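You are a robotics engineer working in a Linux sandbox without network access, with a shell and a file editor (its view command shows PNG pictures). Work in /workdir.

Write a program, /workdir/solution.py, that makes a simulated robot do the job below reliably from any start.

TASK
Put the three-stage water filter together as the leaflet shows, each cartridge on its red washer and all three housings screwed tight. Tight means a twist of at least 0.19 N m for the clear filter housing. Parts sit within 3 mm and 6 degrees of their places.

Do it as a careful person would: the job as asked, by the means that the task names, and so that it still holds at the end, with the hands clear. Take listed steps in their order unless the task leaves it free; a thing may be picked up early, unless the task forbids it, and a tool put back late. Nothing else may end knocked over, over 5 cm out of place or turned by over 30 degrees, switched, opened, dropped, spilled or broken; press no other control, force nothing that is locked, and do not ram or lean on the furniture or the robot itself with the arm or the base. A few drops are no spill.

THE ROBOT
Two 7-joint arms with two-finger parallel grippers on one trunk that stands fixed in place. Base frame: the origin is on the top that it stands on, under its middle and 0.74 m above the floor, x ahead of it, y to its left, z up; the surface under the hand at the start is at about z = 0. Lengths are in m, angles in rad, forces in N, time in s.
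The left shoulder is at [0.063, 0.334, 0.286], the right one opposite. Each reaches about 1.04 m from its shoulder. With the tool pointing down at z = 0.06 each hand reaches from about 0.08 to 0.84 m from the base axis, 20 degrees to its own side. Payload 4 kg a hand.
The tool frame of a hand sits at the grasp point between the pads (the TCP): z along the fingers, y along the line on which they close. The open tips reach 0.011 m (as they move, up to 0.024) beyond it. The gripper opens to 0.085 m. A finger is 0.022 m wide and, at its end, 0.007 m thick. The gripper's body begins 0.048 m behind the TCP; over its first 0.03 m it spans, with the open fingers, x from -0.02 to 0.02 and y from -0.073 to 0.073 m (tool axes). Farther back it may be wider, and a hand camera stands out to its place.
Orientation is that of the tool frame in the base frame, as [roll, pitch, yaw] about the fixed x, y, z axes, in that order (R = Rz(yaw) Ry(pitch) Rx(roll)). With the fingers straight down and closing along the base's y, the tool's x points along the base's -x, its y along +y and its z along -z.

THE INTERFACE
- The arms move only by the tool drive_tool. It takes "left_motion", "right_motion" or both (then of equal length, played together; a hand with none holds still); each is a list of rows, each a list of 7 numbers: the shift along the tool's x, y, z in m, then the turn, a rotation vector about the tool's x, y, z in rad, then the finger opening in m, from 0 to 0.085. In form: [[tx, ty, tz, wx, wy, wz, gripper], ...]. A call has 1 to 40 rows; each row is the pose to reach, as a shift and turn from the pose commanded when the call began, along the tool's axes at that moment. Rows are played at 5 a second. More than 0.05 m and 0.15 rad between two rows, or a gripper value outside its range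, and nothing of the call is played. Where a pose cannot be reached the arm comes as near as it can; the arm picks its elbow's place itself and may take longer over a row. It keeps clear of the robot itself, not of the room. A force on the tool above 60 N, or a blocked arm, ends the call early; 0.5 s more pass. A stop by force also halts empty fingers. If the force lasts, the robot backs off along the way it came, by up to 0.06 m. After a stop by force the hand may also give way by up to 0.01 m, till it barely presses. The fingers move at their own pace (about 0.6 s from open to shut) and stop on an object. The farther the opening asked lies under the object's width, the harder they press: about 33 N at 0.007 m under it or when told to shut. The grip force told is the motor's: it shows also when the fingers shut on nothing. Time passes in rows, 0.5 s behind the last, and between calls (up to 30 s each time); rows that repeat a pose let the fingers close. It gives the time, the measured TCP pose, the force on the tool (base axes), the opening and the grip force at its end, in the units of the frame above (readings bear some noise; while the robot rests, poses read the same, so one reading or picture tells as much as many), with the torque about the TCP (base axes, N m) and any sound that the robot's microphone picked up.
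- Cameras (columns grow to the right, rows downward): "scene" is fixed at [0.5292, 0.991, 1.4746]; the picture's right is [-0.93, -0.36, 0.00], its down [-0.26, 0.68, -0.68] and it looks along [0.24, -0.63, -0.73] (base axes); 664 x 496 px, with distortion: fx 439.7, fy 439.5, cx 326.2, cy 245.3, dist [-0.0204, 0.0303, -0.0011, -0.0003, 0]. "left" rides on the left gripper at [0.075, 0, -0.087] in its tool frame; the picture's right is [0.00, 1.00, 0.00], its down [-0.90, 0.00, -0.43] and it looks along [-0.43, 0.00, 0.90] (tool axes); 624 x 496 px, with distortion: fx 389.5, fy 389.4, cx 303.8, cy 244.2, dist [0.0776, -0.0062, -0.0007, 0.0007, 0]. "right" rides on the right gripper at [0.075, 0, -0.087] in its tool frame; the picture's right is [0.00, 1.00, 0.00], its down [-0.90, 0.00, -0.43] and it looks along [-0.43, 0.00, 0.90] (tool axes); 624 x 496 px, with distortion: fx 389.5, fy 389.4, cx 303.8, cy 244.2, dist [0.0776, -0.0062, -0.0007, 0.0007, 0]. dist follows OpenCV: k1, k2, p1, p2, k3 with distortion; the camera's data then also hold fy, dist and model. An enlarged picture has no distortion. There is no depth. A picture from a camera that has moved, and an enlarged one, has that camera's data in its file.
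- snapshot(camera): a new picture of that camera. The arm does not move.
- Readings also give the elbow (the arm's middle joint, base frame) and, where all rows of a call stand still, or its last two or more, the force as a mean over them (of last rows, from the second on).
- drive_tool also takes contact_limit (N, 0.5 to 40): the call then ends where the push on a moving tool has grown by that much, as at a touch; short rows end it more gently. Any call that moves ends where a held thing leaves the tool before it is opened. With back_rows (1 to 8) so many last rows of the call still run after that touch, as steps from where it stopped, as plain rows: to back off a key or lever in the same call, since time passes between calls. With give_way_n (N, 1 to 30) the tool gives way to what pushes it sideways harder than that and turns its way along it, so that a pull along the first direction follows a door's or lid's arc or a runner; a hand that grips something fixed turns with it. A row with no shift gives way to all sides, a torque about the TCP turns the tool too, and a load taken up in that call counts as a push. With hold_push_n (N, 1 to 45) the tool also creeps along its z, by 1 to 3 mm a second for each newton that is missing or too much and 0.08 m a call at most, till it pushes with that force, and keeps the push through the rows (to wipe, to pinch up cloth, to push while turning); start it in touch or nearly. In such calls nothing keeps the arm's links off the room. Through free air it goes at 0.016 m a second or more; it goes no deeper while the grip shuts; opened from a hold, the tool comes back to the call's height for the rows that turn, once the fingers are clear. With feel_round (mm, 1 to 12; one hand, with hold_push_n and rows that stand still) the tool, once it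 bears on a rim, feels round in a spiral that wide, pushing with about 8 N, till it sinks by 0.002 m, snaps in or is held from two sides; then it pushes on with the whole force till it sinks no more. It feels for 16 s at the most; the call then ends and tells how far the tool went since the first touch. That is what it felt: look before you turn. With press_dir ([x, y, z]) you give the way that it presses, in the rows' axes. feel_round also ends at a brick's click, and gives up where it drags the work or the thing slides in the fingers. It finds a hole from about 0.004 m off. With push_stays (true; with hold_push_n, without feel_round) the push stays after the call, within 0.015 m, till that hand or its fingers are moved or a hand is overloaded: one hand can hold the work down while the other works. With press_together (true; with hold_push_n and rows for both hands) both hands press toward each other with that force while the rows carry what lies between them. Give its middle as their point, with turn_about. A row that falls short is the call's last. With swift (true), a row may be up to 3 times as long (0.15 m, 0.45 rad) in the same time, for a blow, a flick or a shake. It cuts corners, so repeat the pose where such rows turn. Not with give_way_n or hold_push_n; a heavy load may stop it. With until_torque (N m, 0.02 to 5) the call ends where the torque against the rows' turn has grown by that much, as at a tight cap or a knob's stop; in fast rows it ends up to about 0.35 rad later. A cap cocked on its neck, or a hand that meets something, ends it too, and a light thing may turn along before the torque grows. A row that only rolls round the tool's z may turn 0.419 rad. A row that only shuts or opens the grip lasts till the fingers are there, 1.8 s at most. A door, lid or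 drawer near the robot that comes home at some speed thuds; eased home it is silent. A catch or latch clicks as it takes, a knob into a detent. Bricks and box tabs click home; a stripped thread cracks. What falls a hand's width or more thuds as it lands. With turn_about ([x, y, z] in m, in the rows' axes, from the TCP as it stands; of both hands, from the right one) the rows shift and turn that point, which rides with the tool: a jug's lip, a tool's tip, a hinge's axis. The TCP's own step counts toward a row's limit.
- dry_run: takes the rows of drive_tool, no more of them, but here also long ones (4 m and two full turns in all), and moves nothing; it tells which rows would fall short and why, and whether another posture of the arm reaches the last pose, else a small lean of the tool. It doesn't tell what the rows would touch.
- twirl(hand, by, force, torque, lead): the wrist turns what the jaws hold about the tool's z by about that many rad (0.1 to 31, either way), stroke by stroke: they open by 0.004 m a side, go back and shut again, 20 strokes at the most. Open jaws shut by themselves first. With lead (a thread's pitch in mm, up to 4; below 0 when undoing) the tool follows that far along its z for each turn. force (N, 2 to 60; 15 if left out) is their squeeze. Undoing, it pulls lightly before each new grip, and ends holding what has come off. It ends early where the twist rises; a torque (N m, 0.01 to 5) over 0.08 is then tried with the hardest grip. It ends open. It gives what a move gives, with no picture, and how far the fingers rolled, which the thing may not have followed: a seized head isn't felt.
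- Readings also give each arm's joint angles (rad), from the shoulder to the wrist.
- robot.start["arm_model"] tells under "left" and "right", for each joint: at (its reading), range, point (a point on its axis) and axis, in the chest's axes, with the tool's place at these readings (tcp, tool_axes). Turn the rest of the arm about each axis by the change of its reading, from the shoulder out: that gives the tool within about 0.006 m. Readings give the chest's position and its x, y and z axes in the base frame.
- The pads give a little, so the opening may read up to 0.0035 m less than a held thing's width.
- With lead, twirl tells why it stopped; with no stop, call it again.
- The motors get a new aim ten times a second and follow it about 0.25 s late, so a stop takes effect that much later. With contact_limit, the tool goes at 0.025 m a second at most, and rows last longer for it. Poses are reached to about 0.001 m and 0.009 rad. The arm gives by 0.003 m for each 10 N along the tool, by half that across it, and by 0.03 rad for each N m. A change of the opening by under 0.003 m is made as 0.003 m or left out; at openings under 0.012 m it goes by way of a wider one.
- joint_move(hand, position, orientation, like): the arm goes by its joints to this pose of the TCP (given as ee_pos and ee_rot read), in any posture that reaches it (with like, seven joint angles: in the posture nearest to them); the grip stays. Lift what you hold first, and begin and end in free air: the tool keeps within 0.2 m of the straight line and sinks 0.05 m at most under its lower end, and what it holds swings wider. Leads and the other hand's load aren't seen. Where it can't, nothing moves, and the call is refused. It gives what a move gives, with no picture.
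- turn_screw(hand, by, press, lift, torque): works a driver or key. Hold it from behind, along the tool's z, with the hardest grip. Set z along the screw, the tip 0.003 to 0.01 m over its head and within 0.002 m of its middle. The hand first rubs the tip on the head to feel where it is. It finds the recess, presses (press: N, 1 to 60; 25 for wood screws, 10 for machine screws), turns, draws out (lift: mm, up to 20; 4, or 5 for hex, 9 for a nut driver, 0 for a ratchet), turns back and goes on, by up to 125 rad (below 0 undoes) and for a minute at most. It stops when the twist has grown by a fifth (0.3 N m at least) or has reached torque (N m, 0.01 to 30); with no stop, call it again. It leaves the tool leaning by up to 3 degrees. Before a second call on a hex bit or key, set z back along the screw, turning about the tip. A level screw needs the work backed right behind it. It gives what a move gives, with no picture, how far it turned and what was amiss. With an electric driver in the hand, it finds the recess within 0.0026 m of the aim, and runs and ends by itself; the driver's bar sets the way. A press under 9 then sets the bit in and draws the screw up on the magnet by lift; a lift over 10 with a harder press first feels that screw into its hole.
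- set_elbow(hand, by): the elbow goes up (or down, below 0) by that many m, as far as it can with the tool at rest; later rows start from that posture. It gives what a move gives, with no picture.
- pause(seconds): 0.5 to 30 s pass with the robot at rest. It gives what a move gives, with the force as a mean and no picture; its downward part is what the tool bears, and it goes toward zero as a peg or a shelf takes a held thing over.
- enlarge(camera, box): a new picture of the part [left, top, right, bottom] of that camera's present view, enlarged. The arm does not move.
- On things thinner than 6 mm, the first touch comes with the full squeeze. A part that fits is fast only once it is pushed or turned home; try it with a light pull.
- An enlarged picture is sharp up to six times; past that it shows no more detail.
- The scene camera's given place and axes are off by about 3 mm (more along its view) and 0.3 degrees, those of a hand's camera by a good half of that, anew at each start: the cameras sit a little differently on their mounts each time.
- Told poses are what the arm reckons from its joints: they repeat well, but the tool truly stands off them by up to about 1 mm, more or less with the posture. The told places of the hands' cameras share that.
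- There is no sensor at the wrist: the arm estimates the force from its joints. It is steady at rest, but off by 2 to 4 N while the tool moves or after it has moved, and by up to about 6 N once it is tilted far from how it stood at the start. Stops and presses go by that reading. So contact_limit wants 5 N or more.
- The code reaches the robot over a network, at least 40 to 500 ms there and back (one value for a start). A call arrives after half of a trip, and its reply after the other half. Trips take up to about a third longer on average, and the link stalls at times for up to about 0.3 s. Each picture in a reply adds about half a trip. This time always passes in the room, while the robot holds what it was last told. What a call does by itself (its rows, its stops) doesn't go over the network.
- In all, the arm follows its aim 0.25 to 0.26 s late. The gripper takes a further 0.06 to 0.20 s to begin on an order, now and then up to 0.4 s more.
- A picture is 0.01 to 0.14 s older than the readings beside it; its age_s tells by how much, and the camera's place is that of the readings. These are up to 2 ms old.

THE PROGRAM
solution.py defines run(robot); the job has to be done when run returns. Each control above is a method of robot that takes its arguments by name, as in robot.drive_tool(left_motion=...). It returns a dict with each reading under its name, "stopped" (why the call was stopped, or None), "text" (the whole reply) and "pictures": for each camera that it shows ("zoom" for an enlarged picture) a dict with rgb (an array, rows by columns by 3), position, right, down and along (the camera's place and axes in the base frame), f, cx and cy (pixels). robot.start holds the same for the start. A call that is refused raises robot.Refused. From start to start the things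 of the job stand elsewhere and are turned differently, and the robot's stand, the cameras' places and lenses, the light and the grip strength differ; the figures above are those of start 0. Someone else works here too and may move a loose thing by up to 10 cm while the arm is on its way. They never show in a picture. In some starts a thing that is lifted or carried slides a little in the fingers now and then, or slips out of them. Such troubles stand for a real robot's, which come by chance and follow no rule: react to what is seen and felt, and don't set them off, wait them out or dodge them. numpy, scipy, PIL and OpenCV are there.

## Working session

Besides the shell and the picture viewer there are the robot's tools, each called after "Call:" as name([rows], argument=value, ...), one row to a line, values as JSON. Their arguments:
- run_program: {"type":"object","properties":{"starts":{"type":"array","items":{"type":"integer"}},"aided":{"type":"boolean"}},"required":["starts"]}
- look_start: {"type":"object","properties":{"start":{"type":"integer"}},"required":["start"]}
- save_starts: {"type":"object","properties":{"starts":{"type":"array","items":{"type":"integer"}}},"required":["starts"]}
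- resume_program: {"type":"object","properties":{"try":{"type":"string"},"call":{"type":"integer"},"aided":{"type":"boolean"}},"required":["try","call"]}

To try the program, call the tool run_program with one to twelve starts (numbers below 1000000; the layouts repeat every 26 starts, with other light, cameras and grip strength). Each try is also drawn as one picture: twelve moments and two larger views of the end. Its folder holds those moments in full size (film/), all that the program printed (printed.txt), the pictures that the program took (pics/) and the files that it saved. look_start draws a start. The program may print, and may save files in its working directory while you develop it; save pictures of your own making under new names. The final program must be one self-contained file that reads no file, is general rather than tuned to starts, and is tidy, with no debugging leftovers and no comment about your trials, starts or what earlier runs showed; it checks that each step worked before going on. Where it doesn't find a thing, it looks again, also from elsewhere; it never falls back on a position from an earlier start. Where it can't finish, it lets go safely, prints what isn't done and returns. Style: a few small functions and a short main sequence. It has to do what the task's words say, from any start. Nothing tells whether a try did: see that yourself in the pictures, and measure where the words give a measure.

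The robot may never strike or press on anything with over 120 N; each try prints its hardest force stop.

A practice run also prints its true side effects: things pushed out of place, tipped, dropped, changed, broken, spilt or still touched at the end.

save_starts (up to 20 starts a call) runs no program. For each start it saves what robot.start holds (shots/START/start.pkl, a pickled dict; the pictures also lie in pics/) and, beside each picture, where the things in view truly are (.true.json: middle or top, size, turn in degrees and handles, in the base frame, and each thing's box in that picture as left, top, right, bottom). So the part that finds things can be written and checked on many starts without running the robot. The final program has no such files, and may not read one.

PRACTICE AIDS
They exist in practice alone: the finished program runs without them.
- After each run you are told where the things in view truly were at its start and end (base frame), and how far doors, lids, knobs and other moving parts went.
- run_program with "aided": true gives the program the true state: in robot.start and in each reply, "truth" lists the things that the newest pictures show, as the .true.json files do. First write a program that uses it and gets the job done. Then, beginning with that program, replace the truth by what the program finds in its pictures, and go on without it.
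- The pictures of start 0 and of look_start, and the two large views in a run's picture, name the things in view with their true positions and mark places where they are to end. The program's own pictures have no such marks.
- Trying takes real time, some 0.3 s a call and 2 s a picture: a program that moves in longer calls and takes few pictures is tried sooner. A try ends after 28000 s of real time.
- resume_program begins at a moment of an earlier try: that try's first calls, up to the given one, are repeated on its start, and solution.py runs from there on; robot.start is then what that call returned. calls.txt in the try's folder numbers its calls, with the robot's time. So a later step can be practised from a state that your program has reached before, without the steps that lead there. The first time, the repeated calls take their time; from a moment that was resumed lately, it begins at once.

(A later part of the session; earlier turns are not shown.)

```bash
cd /workdir/dev; cat p4a*.py p4b*.py
```

```text
# ---------------------------------------------------------------- seeing

BRIGHT, RED, BLUE = np.eye(3)  # log brightness and two log colour ratios, whose steps do not depend on the light
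CLEAR, FAINT = 0.55, 0.3  # scores of a model that surely shows, and of one that hardly does
# Each probe of a model is a point on an edge, the way out across it, the step in colour there and the thing's thickness.
Model = namedtuple("Model", "probes round gain")
Sighting = namedtuple("Sighting", "score origin axes")


class Camera:
    """A hand's camera: its lens, and where it sits in the tool's axes."""

    def __init__(self, picture, p, axes):
        lens = np.array([[picture["f"], 0, picture["cx"]], [0, picture.get("fy", picture["f"]), picture["cy"]], [0, 0, 1]])
        self.eye = (picture["position"] - p) @ axes
        self.matrix = lens @ [picture["right"], picture["down"], picture["along"]] @ axes
        self.maps = cv2.initUndistortRectifyMap(lens, np.array(picture.get("dist", np.zeros(5))), None, lens,
                                                picture["rgb"].shape[1::-1], cv2.CV_32FC1)

    def calibrate(self, views):
        """Corrects the camera's place by where the wide open fingers show."""
        fingers = View(self, np.mean([view.rgb for view in views], 0), np.zeros(3), np.eye(3))
        self.eye = self.eye - refine([fingers], FINGERS, np.zeros(3), np.eye(3), 0.005 * np.eye(3)).origin


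class View:
    """A picture taken with the tool at (p, axes); given their opening, the fingers are blanked out."""

    def __init__(self, camera, rgb, p, axes, opening=None):
        self.camera, self.rgb, self.p, self.axes, self.opening = camera, rgb, p, axes, opening
        logs = np.log(cv2.GaussianBlur(np.float32(rgb), (0, 0), 0.8) + 10)
        channels = logs @ np.float32([[1 / 3, 1, -1], [1 / 3, -2, 0], [1 / 3, 1, 1]])
        self.image = cv2.remap(channels, *camera.maps, cv2.INTER_LINEAR, borderValue=[np.nan] * 3)
        for side in (-1, 1) if opening else ():
            self.blank(p + finger_points(opening) * [1, side, 1] @ axes.T)

    def fresh(self):
        return View(self.camera, self.rgb, self.p, self.axes, self.opening)

    @property
    def eye(self):
        return self.p + self.axes @ self.camera.eye

    def pixels(self, points):
        image = (points - self.eye) @ (self.axes @ self.camera.matrix.T)
        return np.float32(image[..., :2] / np.maximum(image[..., 2:], 1e-3))

    def colours(self, points):
        """The colours at rows of points; NaN where they are not in the picture."""
        return cv2.remap(self.image, self.pixels(points), None, cv2.INTER_LINEAR, borderValue=[np.nan] * 3)

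    def blank(self, points):
        """Takes a convex thing out of the picture."""
        cv2.fillConvexPoly(self.image, cv2.convexHull(np.int32(self.pixels(points).clip(-3e4, 3e4).round())), [np.nan] * 3)


def arc(radius, z, way, step, span=(0, 180), count=10, thick=1.0):
    """Probes on a circle, over a span of degrees from the side that faces the camera; `way` is (outward, upward)."""
    a = np.radians(np.linspace(*span, 2 * count + 1)[1::2])
    outward = np.column_stack([np.cos(a), np.sin(a), 0 * a])
    return np.hstack([radius * outward + z * UP, way[0] * outward + way[1] * UP, np.tile([*step, thick], (count, 1))])


def line(a, b, way, step, count=4, thick=1.0):
    return np.hstack([np.linspace(a, b, 2 * count + 1)[1::2], np.tile([*way, *step, thick], (count, 1))])


def flank(radius, low, high, step, count=4, thick=1.0):
    """Probes on the outline of a cylinder's side."""
    return line([0.2 * radius, radius, low], [0.2 * radius, radius, high], Y, step, count, thick)


def mirrored(round, *probes, gain=1.0):
    half = np.vstack(probes)
    return Model(np.vstack([half, half * [1, -1, 1, 1, -1, 1, 1, 1, 1, 1]]), round, gain)


def cartridge_model(side, lying):
    """A cartridge whose side differs from its white caps by this step."""
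    pale = 2 * BRIGHT - 5 * BLUE
    bands = [arc(r, z, (-up, up), side, (0, 80), 3, 0.004) for r, z, up in ((0.0194, 0.0066, -1), (0.02, 0.0916, 1)) if side.any()]
    if lying:
        ends = [arc(0.0195, z, (0, up), pale, count=6, thick=0.004) for z, up in ((0, -1), (0.1, 1))]
        return mirrored(True, flank(0.0194, 0.01, 0.09, pale + side, 8), *ends, *bands)
    return mirrored(True, arc(0.0064, 0.0983, (-1, 0), 3 * BRIGHT, count=16), arc(0.02, 0.0984, (1, 0.5), pale, (80, 180), 8),
                    arc(0.02, 0, (1, -1), pale, (0, 80), 4, 0.002), flank(0.0194, 0.01, 0.09, pale + side, 6), *bands)


TINT = 7 * BLUE - 2 * BRIGHT
SIDES = {WHITE: 0 * BLUE, BLACK: -4 * BRIGHT, ORANGE: -2 * BLUE - 2 * BRIGHT}
UPRIGHT = {
    WASHER: mirrored(True, arc(0.0202, 0.0005, (1, 0), 2 * RED, (0, 90), 8), arc(0.0202, 0.003, (1, 0), 2 * RED, (90, 180), 8),
                     arc(0.006, 0.003, (-1, 0), 2 * RED, count=3)),
    HOUSING: mirrored(True, arc(0.028, 0.002, (1, -1), TINT, (0, 90), 8, 0.002), arc(0.0272, 0.0116, (-1, 1), 7 * BLUE, (0, 70), 5, 0.002),
                      arc(0.028, 0.0815, (0.3, -2), 7 * BLUE, (0, 75), 12), arc(0.0275, 0.1135, (-0.3, 2), 7 * BLUE, (0, 75), 12),
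                      flank(0.0276, 0.084, 0.112, TINT, 4, 0.002), arc(0.0277, 0.1135, (1, 0.5), TINT, (80, 180), 12, 0.002), gain=1.5),
    SOCKET: mirrored(True, arc(0.0235, 0.001, (1, 0), 2 * BLUE, (0, 90), 6, 0.003), arc(0.0225, 0.0102, (1, 0), 2 * BLUE, (90, 180), 6, 0.003),
                     arc(0.0063, 0.0117, (1, 0), -2 * BLUE, (0, 90), 3), arc(0.0063, 0.0272, (1, 0), -2 * BLUE, (90, 180), 3)),
    **{kind: cartridge_model(side, False) for kind, side in SIDES.items()}}
LYING = {**UPRIGHT, **{kind: cartridge_model(side, True) for kind, side in SIDES.items()}}
FIXTURES = {
    "base": mirrored(False, line([-0.15, 0.055, 0.03], [0.15, 0.055, 0.03], Y, -6 * BLUE, 8),
                     *[line([x, 0, 0.03], [x, 0.045, 0.03], np.sign(x) * X, -6 * BLUE, 5) for x in (-0.16, 0.16)],
                     *[arc(0.0235, 0.046, (1, 0), 2 * BLUE, count=4) + np.append(x, np.zeros(9)) for x in SOCKETS]),
    "leaflet": mirrored(False, line([0.096, 0, 0], [0.096, 0.21, 0], X, -5 * BLUE, 6),
                        line([0.096, 0.21, 0], [0.023, 0.21, 0.13], Y, -5 * BLUE, 8))}
FINGERS = mirrored(False, line([0.011, 0.0435, 0.0087], [0.011, 0.0485, 0.0087], X + UP / 2, -2 * BRIGHT),
                   line([0.007, 0.0425, 0.0112], [-0.007, 0.0425, 0.0112], -Y, -2 * BRIGHT),
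                   line([-0.0106, 0.0425, 0.005], [-0.0106, 0.0425, -0.022], -Y, -2 * BRIGHT))


def match(views, model, origins, axes, reach):
    """For each pose, how well the model's edges show there (up to about 1), judged from `reach` on either side of them."""
    point, way, step, thick = np.split(model.probes, [3, 6, 9], axis=1)
    pairs, count = np.vstack([point - way * np.minimum(reach, thick), point + way * reach]), len(point)
    total, seen = np.zeros((2, len(origins)))
    for view in views:
        middles = origins + axes @ point.mean(0)
        inside = np.flatnonzero((np.abs(view.pixels(middles) - view.image.shape[1::-1] * np.array(0.5)) < 380).all(1))
        for rows in np.array_split(inside, 1 + len(inside) // 2000) if len(inside) else ():
            frames = axes[rows]
            if model.round:
                across = unit(np.cross(frames[:, :, 2], view.eye - origins[rows]))
                frames = np.stack([np.cross(across, frames[:, :, 2]), across, frames[:, :, 2]], 2)
            colours = view.colours(origins[rows, None] + pairs @ frames.transpose(0, 2, 1))
            steps = np.tanh(np.einsum("npc,pc->np", colours[:, :count] - colours[:, count:], np.float32(step)))
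            total[rows] += np.nansum(steps, 1)
            seen[rows] += np.isfinite(steps).sum(1)
    return model.gain * total / (0.8 * seen + 0.2 * count * np.sqrt(len(views)))


def refine(views, model, origin, axes, shifts, turns=(), pivot=0 * UP):
    """The best pose near a guess. `shifts` and `turns` (about a point of the model) are the ways in which it may be off."""
    ways = np.array([[*way, 0, 0, 0] for way in shifts] + [[0, 0, 0, *way] for way in turns])
    finest = 0.003 * min(np.linalg.norm(view.eye - origin - axes @ pivot) for view in views)
    coarsest = max(0.6 * np.abs(ways[:, :3]).max(), finest)

    def poses(amounts):
        change = amounts @ ways
        turned = Rotation.from_rotvec(change[:, 3:]).as_matrix() @ axes
        return origin + change[:, :3] + (axes - turned) @ pivot, turned

    random, mean, spread = np.random.default_rng(0), np.zeros(len(ways)), np.eye(len(ways)) / 3
    for reach in [*np.geomspace(coarsest, finest, 6), finest, finest, finest]:
        amounts = random.multivariate_normal(mean, spread, 100 * len(ways))
        best = amounts[np.argsort(-match(views, model, *poses(amounts), reach))[:10 * len(ways)]]
        mean, spread = best.mean(0), 1.5 * np.cov(best.T) + 0.15 * spread
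    origins, turned = poses(mean[None])
    return Sighting(match(views, model, origins, turned, 2 * finest)[0], origins[0], turned[0])


def search(views, model, places, attitudes, spacing, count):
    """The best few distinct poses among all these places and attitudes."""
    scores = np.array([match(views, model, places, np.tile(axes, (len(places), 1, 1)), 0.8 * spacing) for axes in attitudes])
    best, found = scores.max(0), []
    for _ in range(count):
        i = best.argmax()
        found.append((places[i], attitudes[scores[:, i].argmax()]))
        best[np.linalg.norm(places - places[i], axis=1) < 0.03] = -1
    return found


def grid(spacing, z, centre=(0.45, 0), reach=(0.45, 0.9)):
    x, y = np.meshgrid(*[np.arange(c - r, c + r, spacing) for c, r in zip(centre, reach)])
    return np.column_stack([x.ravel(), y.ravel(), np.full(x.size, z)])
```

```bash
cd /workdir/dev; cat p4c*.py p5_task.py
```

```text
def find_fixture(views, name, known=None):
    """The (x, y, yaw) of the base or the leaflet; it is looked for near its known pose, if there is one."""
    places, yaws = (grid(0.018, 0), YAWS) if known is None else (grid(0.018, 0, known[:2], (0.15, 0.15)), known[2] + YAWS[:7] - YAWS[3])
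    starts = search(views, FIXTURES[name], places, turn(UP, np.append(yaws, yaws + YAWS[1] / 2)), 0.018, 6)
    best = max((refine(views, FIXTURES[name], *start, 0.018 * LEVEL, [0.1 * UP]) for start in starts), key=lambda seen: seen.score)
    if best.score < FAINT:
        raise Trouble(f"the {name} is not in sight")
    return np.append(best.origin[:2], heading(best.axes[:, 0]))


def examine(views, part, shifts, turns=(), pivot=None):
    """A part's best pose near its supposed one; the turns are about its middle, or so far over its foot."""
    pivot = part.kind.height / 2 if pivot is None else pivot
    seen = refine(views, (LYING if part.lying else UPRIGHT)[part.kind], part.foot, leaning(part.axis), shifts, turns, pivot * UP)
    return Part(part.kind, seen.origin, seen.axes[:, 2], seen.score)


def at_rest(views, kind, place, shift):
    return examine(views, Part(kind, np.append(place[:2], kind.rest)), shift * LEVEL)


def anyhow(views, part, shift):
    """A part's pose near a guess: at rest on its tray, unless it shows clearly better in some other way."""
    free = examine(views, part, shift * np.eye(3), shift / max(part.kind.height / 2, 0.03) * leaning(part.axis).T[:2])
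    standing = at_rest(views, part.kind, free.foot, shift)
    return standing if standing.score > 0.85 * free.score and not free.lying else free


def colour_fits(views, part):
    """Whether a cartridge has the right step in colour from its cap to its side."""
    steps = [np.full(3, np.nan)]
    for view in views:
        side = np.cross(np.cross(part.axis, unit(view.eye - part.middle)), part.axis)
        if np.linalg.norm(side) > 0.2:
            cap, wall = view.colours(part.foot + np.array([[[0.0965, 0.019], [0.065, 0.02]]]) @ [part.axis, unit(side)])[0]
            steps.append(wall - cap)
    bright, _, blue = np.ma.median(np.ma.masked_invalid(steps), 0).filled(0)
    return part.kind not in SIDES or part.kind is (ORANGE if blue < -0.4 else BLACK if bright < -0.8 else WHITE)


def fallen_guesses(views, last):
    """Poses in which a part may have come down, near where it was last known to be."""
    kind, guesses = last.kind, [last]
    if kind is WASHER:
        heights, attitudes = (0.002, BASE_TOP, WASHER.seat + 0.008), [np.eye(3)]
    else:
        heights, attitudes = [kind.radius + 0.006], turn(UP, np.radians(np.arange(0, 360, 10))) @ turn(Y, np.pi / 2)
    for z in heights:
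        for foot, axes in search(views, LYING[kind], grid(0.007, z, last.foot[:2], (0.35, 0.35)), attitudes, 0.007, 5):
            guess = Part(kind, foot, axes[:, 2])
            backward = kind in SIDES and (guess.middle - last.foot) @ guess.axis < 0
            guesses.append(Part(kind, foot + kind.height * guess.axis, -guess.axis) if backward else guess)
    return guesses


def find_part(views, kind, known):
    """The part of this kind that shows best: standing on its tray or else fallen near one of the known ones."""
    places = search(views, UPRIGHT[kind], grid(0.005, kind.rest), [np.eye(3)], 0.005, 5)
    seen = [at_rest(views, kind, place, 0.005) for place, _ in places]
    if all(part.score < CLEAR or not colour_fits(views, part) for part in seen):
        seen += [anyhow(views, guess, 0.01) for last in known for guess in fallen_guesses(views, last)]
    seen = [part for part in seen if part.score > FAINT and colour_fits(views, part)]
    if not seen:
        raise Trouble(f"a {kind.name} is not in sight")
    return max(seen, key=lambda part: part.score)


def read_bench(views, bench):
    """Finds the base, the leaflet and all loose parts; each is taken out of the pictures once it is found."""
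    def blank(points):
        for view in views:
            view.blank(points)

    views, loose = [view.fresh() for view in views], []
    bench.base, bench.leaflet = find_fixture(views, "base", bench.base), find_fixture(views, "leaflet", bench.leaflet)
    for points in [placed(bench.leaflet, LEAFLET)] + [bench.seated(*step).points(0.003) for step in bench.fitted]:
        blank(points)
    for kind, _ in (step for step in STEPS if step not in bench.fitted):
        if kind is HOUSING:
            blank(placed(bench.base, 1.03 * PLATE))
        missing = [part for part in bench.loose if part.kind is kind
                   and all(np.linalg.norm(part.foot - other.foot) > 0.01 for other in loose)]
        loose.append(find_part(views, kind, missing))
        blank(loose[-1].points(0.003))
    bench.loose, bench.homes = loose, bench.homes or [replace(part) for part in loose]


def confirm(view, bench, part, tolerance):
    """Checks that a part shows on the base where it is supposed to, and corrects the base's place by it."""
    seen = examine([view], part, 0.006 * LEVEL)
    if seen.score < FAINT or np.linalg.norm(seen.foot - part.foot) > tolerance:
        raise Trouble(f"the {part.kind.name} is not in its place")
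    bench.base[:2] += (seen.foot - part.foot)[:2]


# ---------------------------------------------------------------- the job

ATTEMPTS = 6
LOOKOUTS = [(0.5, 0.1), (0.5, -0.1), (0.45, 0.33), (0.45, -0.33), (0.25, 0.0)]


def look_round(arm, place, solids):
    """Pictures of the table from high over a place, with the hand rolled to four sides."""
    stance = best_stance(arm, [(np.array([max(place[0], 0.25), place[1], 0.39]), downward(0))], MAST, arm.q)
    if not stance:
        return []
    rolls = np.sort((stance.q[6] + YAWS[::6] + np.pi) % (2 * np.pi) - np.pi).clip(-2.9, 2.9)[::1 if arm.q[6] < 0 else -1]
    make_room(arm, [stance.q], solids)
    travel(arm, np.append(stance.q[:6], rolls[0]), solids)
    views = [arm.look()]
    for roll in rolls[1:]:
        arm.roll((roll - arm.q[6]) * arm.signs[6])
        views.append(arm.look())
    return views


def survey(arms, bench):
    """Looks over the middle of the table and past both ends of the base, and from more places while something is missing."""
    high, views = MAST + [block([[0, 0, 1, 0.28]])], []
    sides = [solid for arm in arms for solid in beyond(max(0.33, arm.p @ arm.outward + 0.1) * arm.outward, arm.outward)]
    for arm in sorted(arms, key=lambda arm: abs(arm.p[1])):
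        arm.grip(WIDE)
        views += look_round(arm, 0.33 * X + 0.19 * arm.outward, bench.solids() if bench.homes else high + sides)
        arm.camera.calibrate(views[-4:])
    ends = placed(find_fixture(views, "base", bench.base), np.outer([-0.3, 0.3], X))[:, :2]
    for places in [ends] + [[place] for place in LOOKOUTS]:
        for place in places:
            arm = arms[int(place[1] < 0)]
            if np.linalg.norm(arm.p[:2] - place) > 0.2 or places is not ends:
                views += look_round(arm, place, bench.solids() if bench.homes else high)
        try:
            return read_bench(views, bench)
        except Trouble as trouble:
            missing = trouble
    raise missing


def glide(arm, p, axes=None):
    stopped = arm.slide(p, axes)
    if stopped:
        raise Trouble(f"the {arm.side} hand was stopped ({stopped})")


def lower(arm, p):
    """Lowers the hand till it is there or touches something; gives the height that it fell short by."""
    arm.slide(p, step=0.004, contact_limit=8)
    return arm.p[2] - p[2]


def approach(bench, plan):
    """Brings the open hand just over the part; gives the pose for gripping it, or None if it lies otherwise than planned."""
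    arm, part, kind = plan.arm, plan.part, plan.part.kind
    planned, views = replace(part), []
    make_room(arm, [plan.pick.q, plan.put.q], bench.solids())
    arm.grip(2 * kind.radius + kind.play)
    travel(arm, plan.pick.q, bench.solids())
    for shift in (0.01, 0.005):
        views.append(arm.look())
        seen = anyhow(views, part, shift)
        if seen.score < FAINT:
            raise Trouble(f"the {kind.name} is no longer where it was")
        part.foot, part.axis = seen.foot, seen.axis
        if np.linalg.norm(part.middle - planned.middle) > 0.012 or part.axis @ planned.axis < 0.98 or planned.at_rest > part.at_rest:
            return None
        p, axes = planned.carry(plan.pick.p, plan.pick.axes, part)
        rise = part.points()[:, 2].max() + 0.012 - (p + finger_points(arm.opening) @ axes.T)[:, 2].min()
        glide(arm, p + rise * UP, axes)
    return p


def pick(arm, bench, part, p):
    kind = part.kind
    short = lower(arm, p)
    if short > (0.003 if part.at_rest or kind is WASHER else 0.008):
        tips = [arm.p + arm.axes @ [0, side * (arm.opening / 2 + 0.005), tip_reach(arm.opening)] for side in (-1, 1)]
        bench.bumps += [cylinder(tip * [1, 1, 0], tip + 0.005 * UP, 0.008) for tip in tips]
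        raise Trouble(f"the fingers do not get round the {kind.name}")
    if short > 0.001 and not part.at_rest:
        glide(arm, arm.p + 0.002 * UP)
    arm.grip(2 * kind.radius - 0.012)
    if not arm.holds(kind):
        raise Trouble(f"the fingers missed the {kind.name}")
    arm.hold(part)


def peek(arm, bench, stance, stage):
    """Measures how far the part has slid and swung in the fingers, and where its socket is."""
    kind = arm.load.kind
    glide(arm, stance.p + past_camera(kind, stance.axes)[-1], stance.axes)
    view = arm.look()
    swing = [] if kind is WASHER else [0.04 * arm.axes[:, 1]]
    arm.hold(examine([view], arm.held(), [0.005 * UP], swing, kind.height - kind.depth))
    confirm(view, bench, bench.stack(stage)[-1], 0.012)


def put(arm, part, target):
    """Sets the held part down, feeling for the way in if it stands up on something, and lets go."""
    kind = part.kind
    p, axes = arm.held().carry(arm.p, arm.axes, target)
    for rise in (kind.entry, kind.entry - 0.003):
        glide(arm, p + rise * UP, axes)
    if lower(arm, p - 0.002 * UP) > 0.010 and arm.holds(kind):
        arm.drive([[0] * 6 + [arm.opening]] * 3, hold_push_n=10, feel_round=4, press_dir=(-UP @ arm.axes).tolist())
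    if arm.p[2] - p[2] > 0.012 or not arm.holds(kind):
        raise Trouble(f"the {kind.name} does not go into its place")
    arm.grip(2 * kind.radius + kind.play)
    arm.load, part.foot, part.axis = None, target.foot, target.axis
    glide(arm, arm.p + 0.09 * UP)


def deliver(bench, plan, stage):
    """Takes the held part to its target; if that fails, it goes back to where it came from."""
    arm, part = plan.arm, plan.part
    try:
        glide(arm, arm.p + LIFT * UP)
        travel(arm, plan.put.q, bench.solids(part))
        if stage is not None:
            peek(arm, bench, plan.put, stage)
        put(arm, part, plan.target if stage is None else bench.seated(part.kind, stage))
    except Trouble:
        if arm.holds(part.kind):
            arm.slide(arm.p + max(arm.forward(plan.put.q)[2][0, 2] - arm.p[2], 0) * UP)
            travel(arm, plan.pick.q, bench.solids(part))
            put(arm, part, part)
        elif arm.load:
            part.foot, part.axis = arm.held().foot, arm.held().axis
        raise


def fit(arms, bench, kind, stage):
    """Puts a part of this kind on a socket."""
    for _ in range(ATTEMPTS):
        seat = bench.seated(kind, stage)
        plan = plan_fit(arms, bench, seat)
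        p = approach(bench, plan)
        if p is None:
            continue
        pick(plan.arm, bench, plan.part, p)
        deliver(bench, plan, stage if plan.target is seat else None)
        if plan.target is seat:
            confirm(plan.arm.look(), bench, plan.part, 0.004)
            bench.loose.remove(plan.part)
            bench.fitted.append((kind, stage))
            bench.bumps.clear()
            return
    raise Trouble(f"the {kind.name} does not get to its socket")


def stroke(arm, angle, down, step):
    """Grips the housing, turns it by this angle at most and lets go; gives the angle turned and whether it came tight."""
    start, twists, tight = arm.axes, [], False
    arm.grip(2 * HOUSING.radius - 0.012)
    stopped = arm.roll(angle, down, step, PITCH, until_torque=0.45)
    while stopped and not tight and len(twists) < 8:
        arm.roll(0.03, down, lead=PITCH)
        twists.append(arm.twist)
        tight = arm.twist > 0.55 or sum(twists[-3:]) > 3 * 0.38
    arm.grip(STROKE_OPENING)
    return Rotation.from_matrix(start.T @ arm.axes).as_rotvec() @ down if stopped else angle, tight


def screw(arms, bench, stage):
    """Screws a housing down, stroke by stroke, till it is tight."""
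    arm, angle, stance = plan_strokes(arms, bench, bench.seated(HOUSING, stage))
    make_room(arm, [stance.q], bench.solids())
    arm.grip(STROKE_OPENING)
    travel(arm, stance.q, bench.solids())
    confirm(arm.look(), bench, bench.seated(HOUSING, stage), 0.012)
    p, down = bench.seated(HOUSING, stage).grasp_place(downward(0), HOUSING.depth), -stance.axes[2]
    glide(arm, p + 0.04 * UP, stance.axes)
    if lower(arm, p) > 0.003:
        raise Trouble("the fingers do not get round the housing")
    turned, tight, fastest = 0.0, False, 0.4 if down[2] > 0.999 else 0.14
    while not tight and turned < 2 * THREAD:
        done, tight = stroke(arm, angle, down, fastest if turned + angle < THREAD - 0.5 else 0.14)
        turned += done
        if not tight:
            arm.roll(-done, down, fastest, PITCH)
    glide(arm, arm.p + 0.07 * UP)
    if not tight:
        raise Trouble("the housing does not come tight")
    bench.tight.append(stage)


def withdraw(arms):
    """Lets go of what a hand still holds, once it stands on something, and raises both hands."""
    for arm in arms:
        if arm.load and arm.holds(arm.load.kind):
            lower(arm, arm.p - arm.held().points()[:, 2].min() * UP)
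        if arm.load or arm.width - arm.opening > 0.003:
            arm.grip(min(arm.opening + 0.03, WIDE))
        arm.load = None
        arm.slide(arm.p + max(0.33 - arm.p[2], 0) * UP)


def persist(step, arms, bench, *details):
    """Does a step; after any trouble the robot draws back, looks at the table anew and tries again."""
    for _ in range(ATTEMPTS - 1):
        try:
            return step(arms, bench, *details)
        except Trouble as trouble:
            print(f"Trying again: {trouble}.")
            withdraw(arms)
            survey(arms, bench)
    step(arms, bench, *details)


def run(robot):
    arms, bench = [Arm(robot, "left"), Arm(robot, "right")], Bench()
    arms[0].other, arms[1].other = arms[::-1]
    try:
        withdraw(arms)
        survey(arms, bench)
        for kind, stage in STEPS:
            persist(fit, arms, bench, kind, stage)
            if kind is HOUSING:
                persist(screw, arms, bench, stage)
        print("The filter is assembled.")
    except (Trouble, robot.Refused) as trouble:
        undone = [f"fitting the {kind.name} of stage {stage + 1}" for kind, stage in STEPS if (kind, stage) not in bench.fitted]
        undone += [f"tightening stage {stage + 1}" for stage in range(3) if stage not in bench.tight]
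        print(f"Giving up: {trouble}. Not done: {', '.join(undone)}.")
    withdraw(arms)
```

```bash
cd /workdir/dev; echo ------; cat mock.py; echo ------; cat aid.py; echo -----; cat vd.py vd2.py w1.py w2.py w6.py data.py par.sh layouts.py
```

```text
------
import pickle,sys,time,traceback
import numpy as np
SRC=''.join(open('/workdir/dev/'+f).read() for f in('p1_geo.py','p2_arm.py','p3_plan.py','p5_task.py'))
exec(SRC)
np.set_printoptions(precision=3,suppress=True,linewidth=200)
L=pickle.load(open('/workdir/dev/layouts.pkl','rb'))
def world(s,jit=None):
    T=L[s%26];g=lambda k:[t for t in T if k in t['name']]
    pose=lambda t:np.array([*t['centre'][:2],np.radians(t['yaw'])])+(0 if jit is None else jit.uniform(-1,1,3)*[.015,.008,.08])
    w=pose(g('white sed')[0]);loose=[]
    for x,c in((0,'white'),(0.07,'black'),(-0.07,'orange')):
        loose+=[Part(CARTRIDGE,placed(w,np.array([x,0,0.004])),c),Part(WASHER,placed(w,np.array([x,-0.093,0.013])))]
    h=pose(g('housing tray')[0])
    for x,y in((-0.062,-0.045),(0.062,-0.045),(0,0.045)):loose.append(Part(HOUSING,placed(h,np.array([x,y,0.004]))))
    return Bench(pose(g('base')[0]),pose(g('leaflet')[0]),loose)
class Mock:
    class Refused(Exception):pass
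    def __init__(s,n):
        s.start=pickle.load(open(f'/workdir/shots/{n%26}/start.pkl','rb'));s.bench=world(n,np.random.default_rng(n) if n>=26 else None)
        s.k={k:Arm(s,k) for k in('left','right')};s.t=0;s.calls=0;s.turned=0;s.warn=[];s.w={k:0.085 for k in s.k}
        for a in s.k.values():a.q=a.follow(a.q,a.p,a.axes)
    def reply(s,stopped=None):
        r={'stopped':stopped};s.calls+=1;s.t+=0.7
        for k,a in s.k.items():
            _,_,p,ax=(v[0] for v in a.forward(a.q))
            r.update({k+'_ee_pos':p,k+'_ee_rot':Rotation.from_matrix(ax).as_euler('xyz'),k+'_joint angles':a.q,k+'_width':s.w[k],k+'_wrist_torque':[0,0,0.7 if s.turned>18.8 else .1],k+'_force':[0,0,0]})
        return r
    def joint_move(s,hand,position,orientation,like):
        a=s.k[hand];s.t+=np.abs(a.q-like).max()/0.45;a.q=np.array(like);s.turned=0;return s.reply()
    def drive_tool(s,left_motion=None,right_motion=None,**kw):
        k='left' if left_motion else 'right';rows=np.array(left_motion or right_motion);a=s.k[k]
        assert 1<=len(rows)<=40
        _,_,p,ax=(v[0] for v in a.forward(a.q))
        for r in rows:
            a.q=a.follow(a.q,p+ax@r[:3],ax@Rotation.from_rotvec(r[3:6]).as_matrix());s.t+=0.2
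            if a.slack(a.q)<-0.0:s.warn.append(f'limit {k} {a.q.round(2)}')
        o=rows[-1,6];s.w[k]=o+0.012 if min(abs(o-0.028),abs(o-0.044))<1e-6 else o
        if 'until_torque' in kw:
            s.turned+=rows[-1,5]
            if s.turned>18.8:return s.reply('torque')
        return s.reply()
LOG=[]
def log(*a):LOG.append(' '.join(map(str,a)))
def look(arm,tag):return arm.robot
def find_base(v):return v[0].bench.base
def find_bench(v):return v[0].bench
def find_part(v,part):return part.foot
def find_seat(v,bench,kind,stage):return bench.seat(kind,stage)
def find_load(v,arm,part):return arm.p-grasp_place(part.kind,0,arm.axes)
def check_fitted(*a):pass
if __name__=='__main__':
  for n in map(int,sys.argv[1:]):
    m=Mock(n);t=time.time();LOG.clear()
    try:job(m);res='ok'
    except Exception as e:res='FAIL '+str([l for l in LOG if l.startswith(('==','TROU','screw'))][-2:])+' '+traceback.format_exc().splitlines()[-1]
    print(n,res,f'sim {m.t:.0f}s calls {m.calls} cpu {time.time()-t:.0f}s',m.warn[:1],flush=True)
------


import pickle, traceback
np.set_printoptions(precision=4, suppress=True, linewidth=200)
META, FORCE, CLOCK = [], {}, [0]
_note = Arm.note
def note(self, reply):
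    FORCE[self.side] = np.array(reply[self.side + "_force"]); CLOCK[0] = reply["time"]
    return _note(self, reply)
Arm.note = note
def log(*a): print(f"{CLOCK[0]:.0f}", *[round(x, 4) if isinstance(x, float) else x for x in a])
def look(arm, tag):
    r = arm.robot.snapshot(camera=arm.side)
    META.append(dict(tag=tag, side=arm.side, p=arm.p, axes=arm.axes, width=arm.width, truth=r.get("truth"), q=arm.q))
    if tag[0] in ("screwed",): log(tag, [(t["centre"], t["yaw"]) for t in r["truth"] if "filter housing" in t["name"] and t["centre"][2] > 0.09])
    return META[-1]
NAMES = {"washer": WASHER, " cartridge": CARTRIDGE, "filter housing": HOUSING}
def true_parts(view):
    return [Part(k, np.array([*t["centre"][:2], t["foot_top_z"][0]]), t["name"].split()[0] if k is CARTRIDGE else "")
            for t in view["truth"] for n, k in NAMES.items() if n in t["name"]]
def true_pose(views, name):
    t = [t for v in views for t in v["truth"] if name in t["name"]][0]
    return np.array([*t["centre"][:2], np.radians(t["yaw"])])
def find_base(views): return true_pose(views, 'base')
def find_bench(views):
    loose = []
    for p in [p for v in views for p in true_parts(v)]:
        if all(np.linalg.norm(p.foot - o.foot) > 0.02 for o in loose): loose.append(p)
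    log("parts", len(loose))
    return Bench(true_pose(views, "base"), true_pose(views, "leaflet"), loose)
def refresh(bench, views):
    for t in {str(t["centre"]): t for v in views for t in v["truth"]}.values():
        if t.get("tilt"): log("TILTED", t); raise RuntimeError("lying")
    try: bench.base = true_pose(views, "base")
    except IndexError: pass
    seen = []
    for p in [p for v in views for p in true_parts(v)]:
        if p.foot[2] < 0.045 and all(np.linalg.norm(p.foot - o.foot) > 0.02 for o in seen): seen.append(p)
    kinds = {p.kind for p in seen}
    bench.loose = seen + [p for p in bench.loose if p.kind not in kinds]
def find_part(view, part):
    c = [p.foot for p in true_parts(view) if p.kind is part.kind and p.colour == part.colour]
    if not c: raise Trouble("not in view")
    return min(c, key=lambda f: np.linalg.norm(f - part.foot))
def find_seat(view, bench, kind, stage):
    pose = true_pose([view], "base")
    if np.abs(pose - bench.base).max() > 0.001: log("base changed", pose - bench.base)
    bench.base = pose
    return bench.seat(kind, stage)
def find_load(view, arm, part):
    guess = Part(part.kind, arm.p - grasp_place(part.kind, 0, arm.axes), part.colour)
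    foot = find_part(view, guess)
    log("load", [(t["tilt"], t["foot_top_z"]) for t in view["truth"] if np.linalg.norm(np.array(t["centre"][:2]) - foot[:2]) < 0.002])
    if np.linalg.norm(foot - guess.foot) > 0.03: raise Trouble("lost")
    return foot
def check_fitted(view, bench, kind, stage):
    seat = bench.seat(kind, stage)
    c = [p.foot - seat for p in true_parts(view) if p.kind is kind]
    log("fitted", min(c, key=np.linalg.norm) if c else None)
def run(robot):
    try: job(robot); log("DONE")
    except Exception: log(traceback.format_exc()[-600:])
    pickle.dump(META, open("meta.pkl", "wb"))
    print(" " * 2000)
-----
# vision test helpers
import sys,glob,pickle,types,time
sys.path.insert(0,'/workdir/dev')
import data,cam,mont
import numpy as np
np.set_printoptions(precision=2,suppress=True,linewidth=200)
RUNS=['019_start%d'%i for i in(1,3,4,6,7,8,9,10,11,13,15,16)]+['018_start%d'%i for i in(2,5,12,35)]+['017_start14']
def tru(f,name): return [t for t in f['truth'] if name in t['name']]
def src(*fs): return ''.join(open('/workdir/dev/'+f+'.py').read() for f in fs)
def views_of(r,G,cal=True):
    F=data.frames(r);C={}
    for f in F:
        p=cam.load(f['file'])
        if f['side'] not in C: C[f['side']]=G['Camera'](p,f['p'],f['axes'])
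        f['view']=G['View'](C[f['side']],p['rgb'],f['p'],f['axes'],f['width'])
    if cal:
        for s,c in C.items(): c.calibrate([f['view'] for f in F[:8] if f['side']==s])
    return F
def first_survey(F):
    n=[f['tag']!='survey' for f in F].index(True);return F[:n]
def overlay(v,model,origin,axes,zoom=4,half=70,centre=None):
    import cv2
    img=cv2.remap(v.rgb,*v.camera.maps,cv2.INTER_LINEAR)
    fr=axes
    if model.round:
        ac=np.cross(axes[:,2],v.eye-origin);ac/=np.linalg.norm(ac);fr=np.stack([np.cross(ac,axes[:,2]),ac,axes[:,2]],1)
    P=v.pixels(origin+model.probes[:,:3]@fr.T);Q=v.pixels(origin+(model.probes[:,:3]+0.001*model.probes[:,3:6])@fr.T)
    c=P.mean(0) if centre is None else v.pixels(centre)
    M=np.array([[zoom,0,zoom*(half-c[0])],[0,zoom,zoom*(half-c[1])]],float)
    out=cv2.warpAffine(img,M,(2*half*zoom,2*half*zoom),flags=cv2.INTER_CUBIC)
    for p,q in zip(P,Q):
        a=M@[*p,1];b=M@[*q,1];cv2.circle(out,tuple(np.int32(a.round())),2,(0,255,0),-1);cv2.line(out,tuple(np.int32(a.round())),tuple(np.int32(b.round())),(255,255,0),1)
    return out
def sheet(imgs,cols,name='/workdir/view/m.png'):
    from PIL import Image
    h,w=imgs[0].shape[:2];rows=-(-len(imgs)//cols);S=np.zeros((rows*h,cols*w,3),np.uint8)
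    for i,m in enumerate(imgs):S[i//cols*h:(i//cols+1)*h,i%cols*w:(i%cols+1)*w]=m
    Image.fromarray(S).save(name)
from vd import *
exec(src('p1_geo','p2_arm','p3a_bench','p3b_plan','p4a','p4b','p4c','p5_task'))
def kind_of(t):
    n=t['name']
    return WASHER if 'washer' in n else HOUSING if 'filter housing' in n else {'white':WHITE,'black':BLACK,'orange':ORANGE}[n.split()[0]] if ' cartridge' in n else None
def tparts(f): return [Part(kind_of(t),np.array([*t['centre'][:2],t['foot_top_z'][0]])) for t in f['truth'] if kind_of(t)]
def tpose(fs,name,d=0):
    t=[t for f in fs for t in tru(f,name)][0];return np.array([*t['centre'][:2],np.radians(t['yaw']+d)])
rng=np.random.default_rng(0)
from vd2 import *
for n in map(int,sys.argv[1:]):
    F=first_survey(views_of(RUNS[n],globals()));b=Bench();t=time.time()
    try:read_bench([f['view'] for f in F],b)
    except Trouble as e:print(n,'TROUBLE',e);continue
    T=[p for f in F for p in tparts(f)]
    d=lambda a,c:np.r_[(a-c)[:2]*1e3,np.degrees((a[2]-c[2]+np.pi)%(2*np.pi)-np.pi)].round(1)
    print(n,len(F),f'{time.time()-t:.0f}s',d(b.base,tpose(F,'base')),d(b.leaflet,tpose(F,'leaflet',-90)),' '.join(f"{p.kind.name[:2]} {min(np.linalg.norm((p.foot-q.foot)[:2]) for q in T if q.kind is p.kind)*1e3:.1f}/{p.score:.2f}" for p in b.loose),flush=True)
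from vd2 import *
R={}
def rec(k,f,e,*s):
    A=f['axes'];R.setdefault(k,[]).append(np.r_[e@turn(UP,heading(A[:,0]))*1e3,s])
for r in RUNS:
  F=views_of(r,globals())
  for i,f in enumerate(F):
    v=f['view'];t=f['tag'];jit=np.append(rng.uniform(-.003,.003,2),0)
    if t[0]=='pick' and t[2]<.1:
        P=min([p for p in tparts(f) if t[1] in p.kind.name],key=lambda p:np.linalg.norm((p.foot-f['p'])[:2]));P.foot[2]=P.kind.rest
        g=Part(P.kind,P.foot+jit)
        for k,(V,sh) in enumerate((([F[i-1]['view']],.01),([F[i-1]['view'],v],.005))):
            free=examine(V,g,sh*np.eye(3),sh/max(P.kind.height/2,.03)*np.eye(3)[:2]);st=at_rest(V,P.kind,free.foot,sh)
            rec(('pick',k,P.kind.name[-7:]),f,st.foot-P.foot,st.score,st.score/free.score)
            if P.kind is WASHER:
                wr=examine(V,Part(WASHER,free.foot+.009*UP),sh*LEVEL);rec(('wrong',k),f,free.foot-P.foot,wr.score,wr.score/free.score)
            g=st
    if t[0] in('peek','check','screw','screwed'):
        stage=t[-1];n={'washer':0,'cartridge':1,'housing':2}.get(t[1],3)+(t[0]=='check')
        K=[SOCKET,WASHER,(WHITE,BLACK,ORANGE)[stage],HOUSING][n];seat=Bench(tpose([f],'base')).seated(K,stage)
        if t[0]=='screwed':seat.foot[2]=.04
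        S=examine([v],Part(K,seat.foot+jit),0.006*LEVEL);rec((t[0],n),f,S.foot-seat.foot,S.score,0)
        if t[0]=='check':
            S=examine([v],Part(K,seat.foot-.012*UP),0.006*LEVEL);rec(('high',n),f,S.foot-seat.foot+.012*UP,S.score,np.linalg.norm((S.foot-seat.foot)[:2])*1e3)
        if t[0] in('screw','screwed'):
            c=examine([v],Part((WHITE,BLACK,ORANGE)[stage],np.append(seat.foot[:2],.057)+jit),0.006*LEVEL);rec((t[0],'cart'),f,c.foot-np.append(seat.foot[:2],.057),c.score,0)
            S=examine([v],Part(K,np.append(c.foot[:2],.0445)),[.006*UP]);rec((t[0],'z'),f,S.foot-seat.foot,S.score,0)
for k in sorted(R,key=str):
    a=np.array(R[k]);print(k,len(a),'mean',a.mean(0),'std',a.std(0)[:3],'max',np.abs(a).max(0),'min',a[:,3:].min(0))
from vd2 import *
def cm(side,nh=8,nf=4,nb=6,nfoot=6,nfar=8,rf=.0192,top=.0984,hr=.00645,wf=(1,-1)):
    pale=2*BRIGHT-5*BLUE
    bands=[arc(r,z,(-up,up),side,(0,75),nb,0.004) for r,z,up in((0.0193,0.0066,-1),(0.02,0.0918,1))] if side.any() else [arc(.02,0,wf,pale,(0,75),nfoot,.002)]
    P=[arc(hr,top,(-1,0),3*BRIGHT,(0,100),nh),arc(.0199,top,(1,.5),pale,(90,180),nfar),flank(rf,.01,.07,pale+side,6)]+bands
    if nf:P.append(arc(hr,top,(-1,0),3*BRIGHT,(100,180),nf))
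    return mirrored(True,*P)
D=[]
for r in RUNS:
  for f in views_of(r,globals()):
    t=f['tag']
    if t[:2] in(('peek','cartridge'),('peek','housing')):
        name=t[1];A=f['axes']
        P=min([p for p in tparts(f) if name in p.kind.name],key=lambda p:np.linalg.norm((p.foot+p.kind.height*UP-f['p'])));k=P.kind
        T=min([t for t in f['truth'] if name in t['name']],key=lambda t:np.linalg.norm(np.array(t['centre'])-P.middle))
        D.append((f,k,T))
for label,kw in(('a',{}),('b',dict(nh=12,nf=6,rf=.0194)),('c',dict(nfar=12,nfoot=10,rf=.0196))):
  if kw is not None:
    for k,side in SIDES.items():UPRIGHT[k]=cm(side,**kw)
  for mode in('xz',):
    R={}
    for f,k,T in D:
        if k is HOUSING and label!='old':continue
        A=f['axes'];g=Part(k,f['p']-Part(k,0*UP).grasp_place(A,k.depth));H=turn(UP,heading(A[:,0]))
        sh={'z':[.005*UP],'xz':[.005*UP,.002*H[:,0]],'xyz':[.005*UP,.002*H[:,0],.001*H[:,1]]}[mode]
        S=examine([f['view']],g,sh,[0.04*A[:,1]]+([0.02*H[:,0]] if mode=='xyz' else []),k.height-k.depth)
        e=(S.middle-T['centre'])@H*1e3
        if T['tilt']<2:R.setdefault(k.name[:5],[]).append(np.r_[e[0],e[2],np.degrees(S.axis@H)[0],((S.foot-T['centre'])@H)[0]*1e3,S.score])
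        else: print('   ',k.name,T['tilt'],np.degrees(S.axis@H)[:2],e)
    for k in R:
        a=np.array(R[k]);print(label,mode,k,'mean',a.mean(0),'std',a.std(0)[:4],'max',np.abs(a).max(0)[:4],'min %.2f'%a[:,4].min(0))
import pickle,glob,sys,numpy as np
sys.path.insert(0,'/workdir/dev')
import cam
def frames(run):
    m=pickle.load(open(f'/workdir/runs/{run}/meta.pkl','rb'))
    fs=[f for f in sorted(glob.glob(f'/workdir/runs/{run}/pics/*.png'),key=lambda f:int(f.split('/')[-1].split('_')[0])) if not f.split('/')[-1].startswith('000_')]
    assert len(fs)==len(m),(len(fs),len(m))
    for x,f in zip(m,fs): x['file']=f
    return m
#!/bin/bash
# par.sh script from to
export OMP_NUM_THREADS=1 OPENBLAS_NUM_THREADS=1
(python3 $1 $(seq $2 2 $3) > /tmp/a.txt 2>&1 & python3 $1 $(seq $(($2+1)) 2 $3) > /tmp/b.txt 2>&1; wait); sort -s -n -k1,1 /tmp/a.txt /tmp/b.txt
import pickle,json,glob,numpy as np
out={}
for s in range(26):
    T=[]
    for f in glob.glob(f'shots/{s}/**/*.true.json',recursive=True):
        j=json.load(open(f)); T+= j if isinstance(j,list) else j.get('things',j)
    for f in glob.glob(f'runs/01[23]_start{s}/survey.pkl'):
        for p in pickle.load(open(f,'rb')): T+=p['truth']
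    U=[]
    for t in T:
        if not any(u['name']==t['name'] and np.linalg.norm(np.subtract(u['centre'],t['centre']))<0.03 for u in U):U.append(t)
    out[s]=U
    n=lambda k:sum(k in u['name'] for u in U)
    print(s,n('base'),n('washer'),n(' cartridge'),n('filter housing'),n('leaflet'),n('cartridge tray'),n('housing tray'),end=' | ')
pickle.dump(out,open('dev/layouts.pkl','wb'))
print(out[0][0],out[0][1])
```

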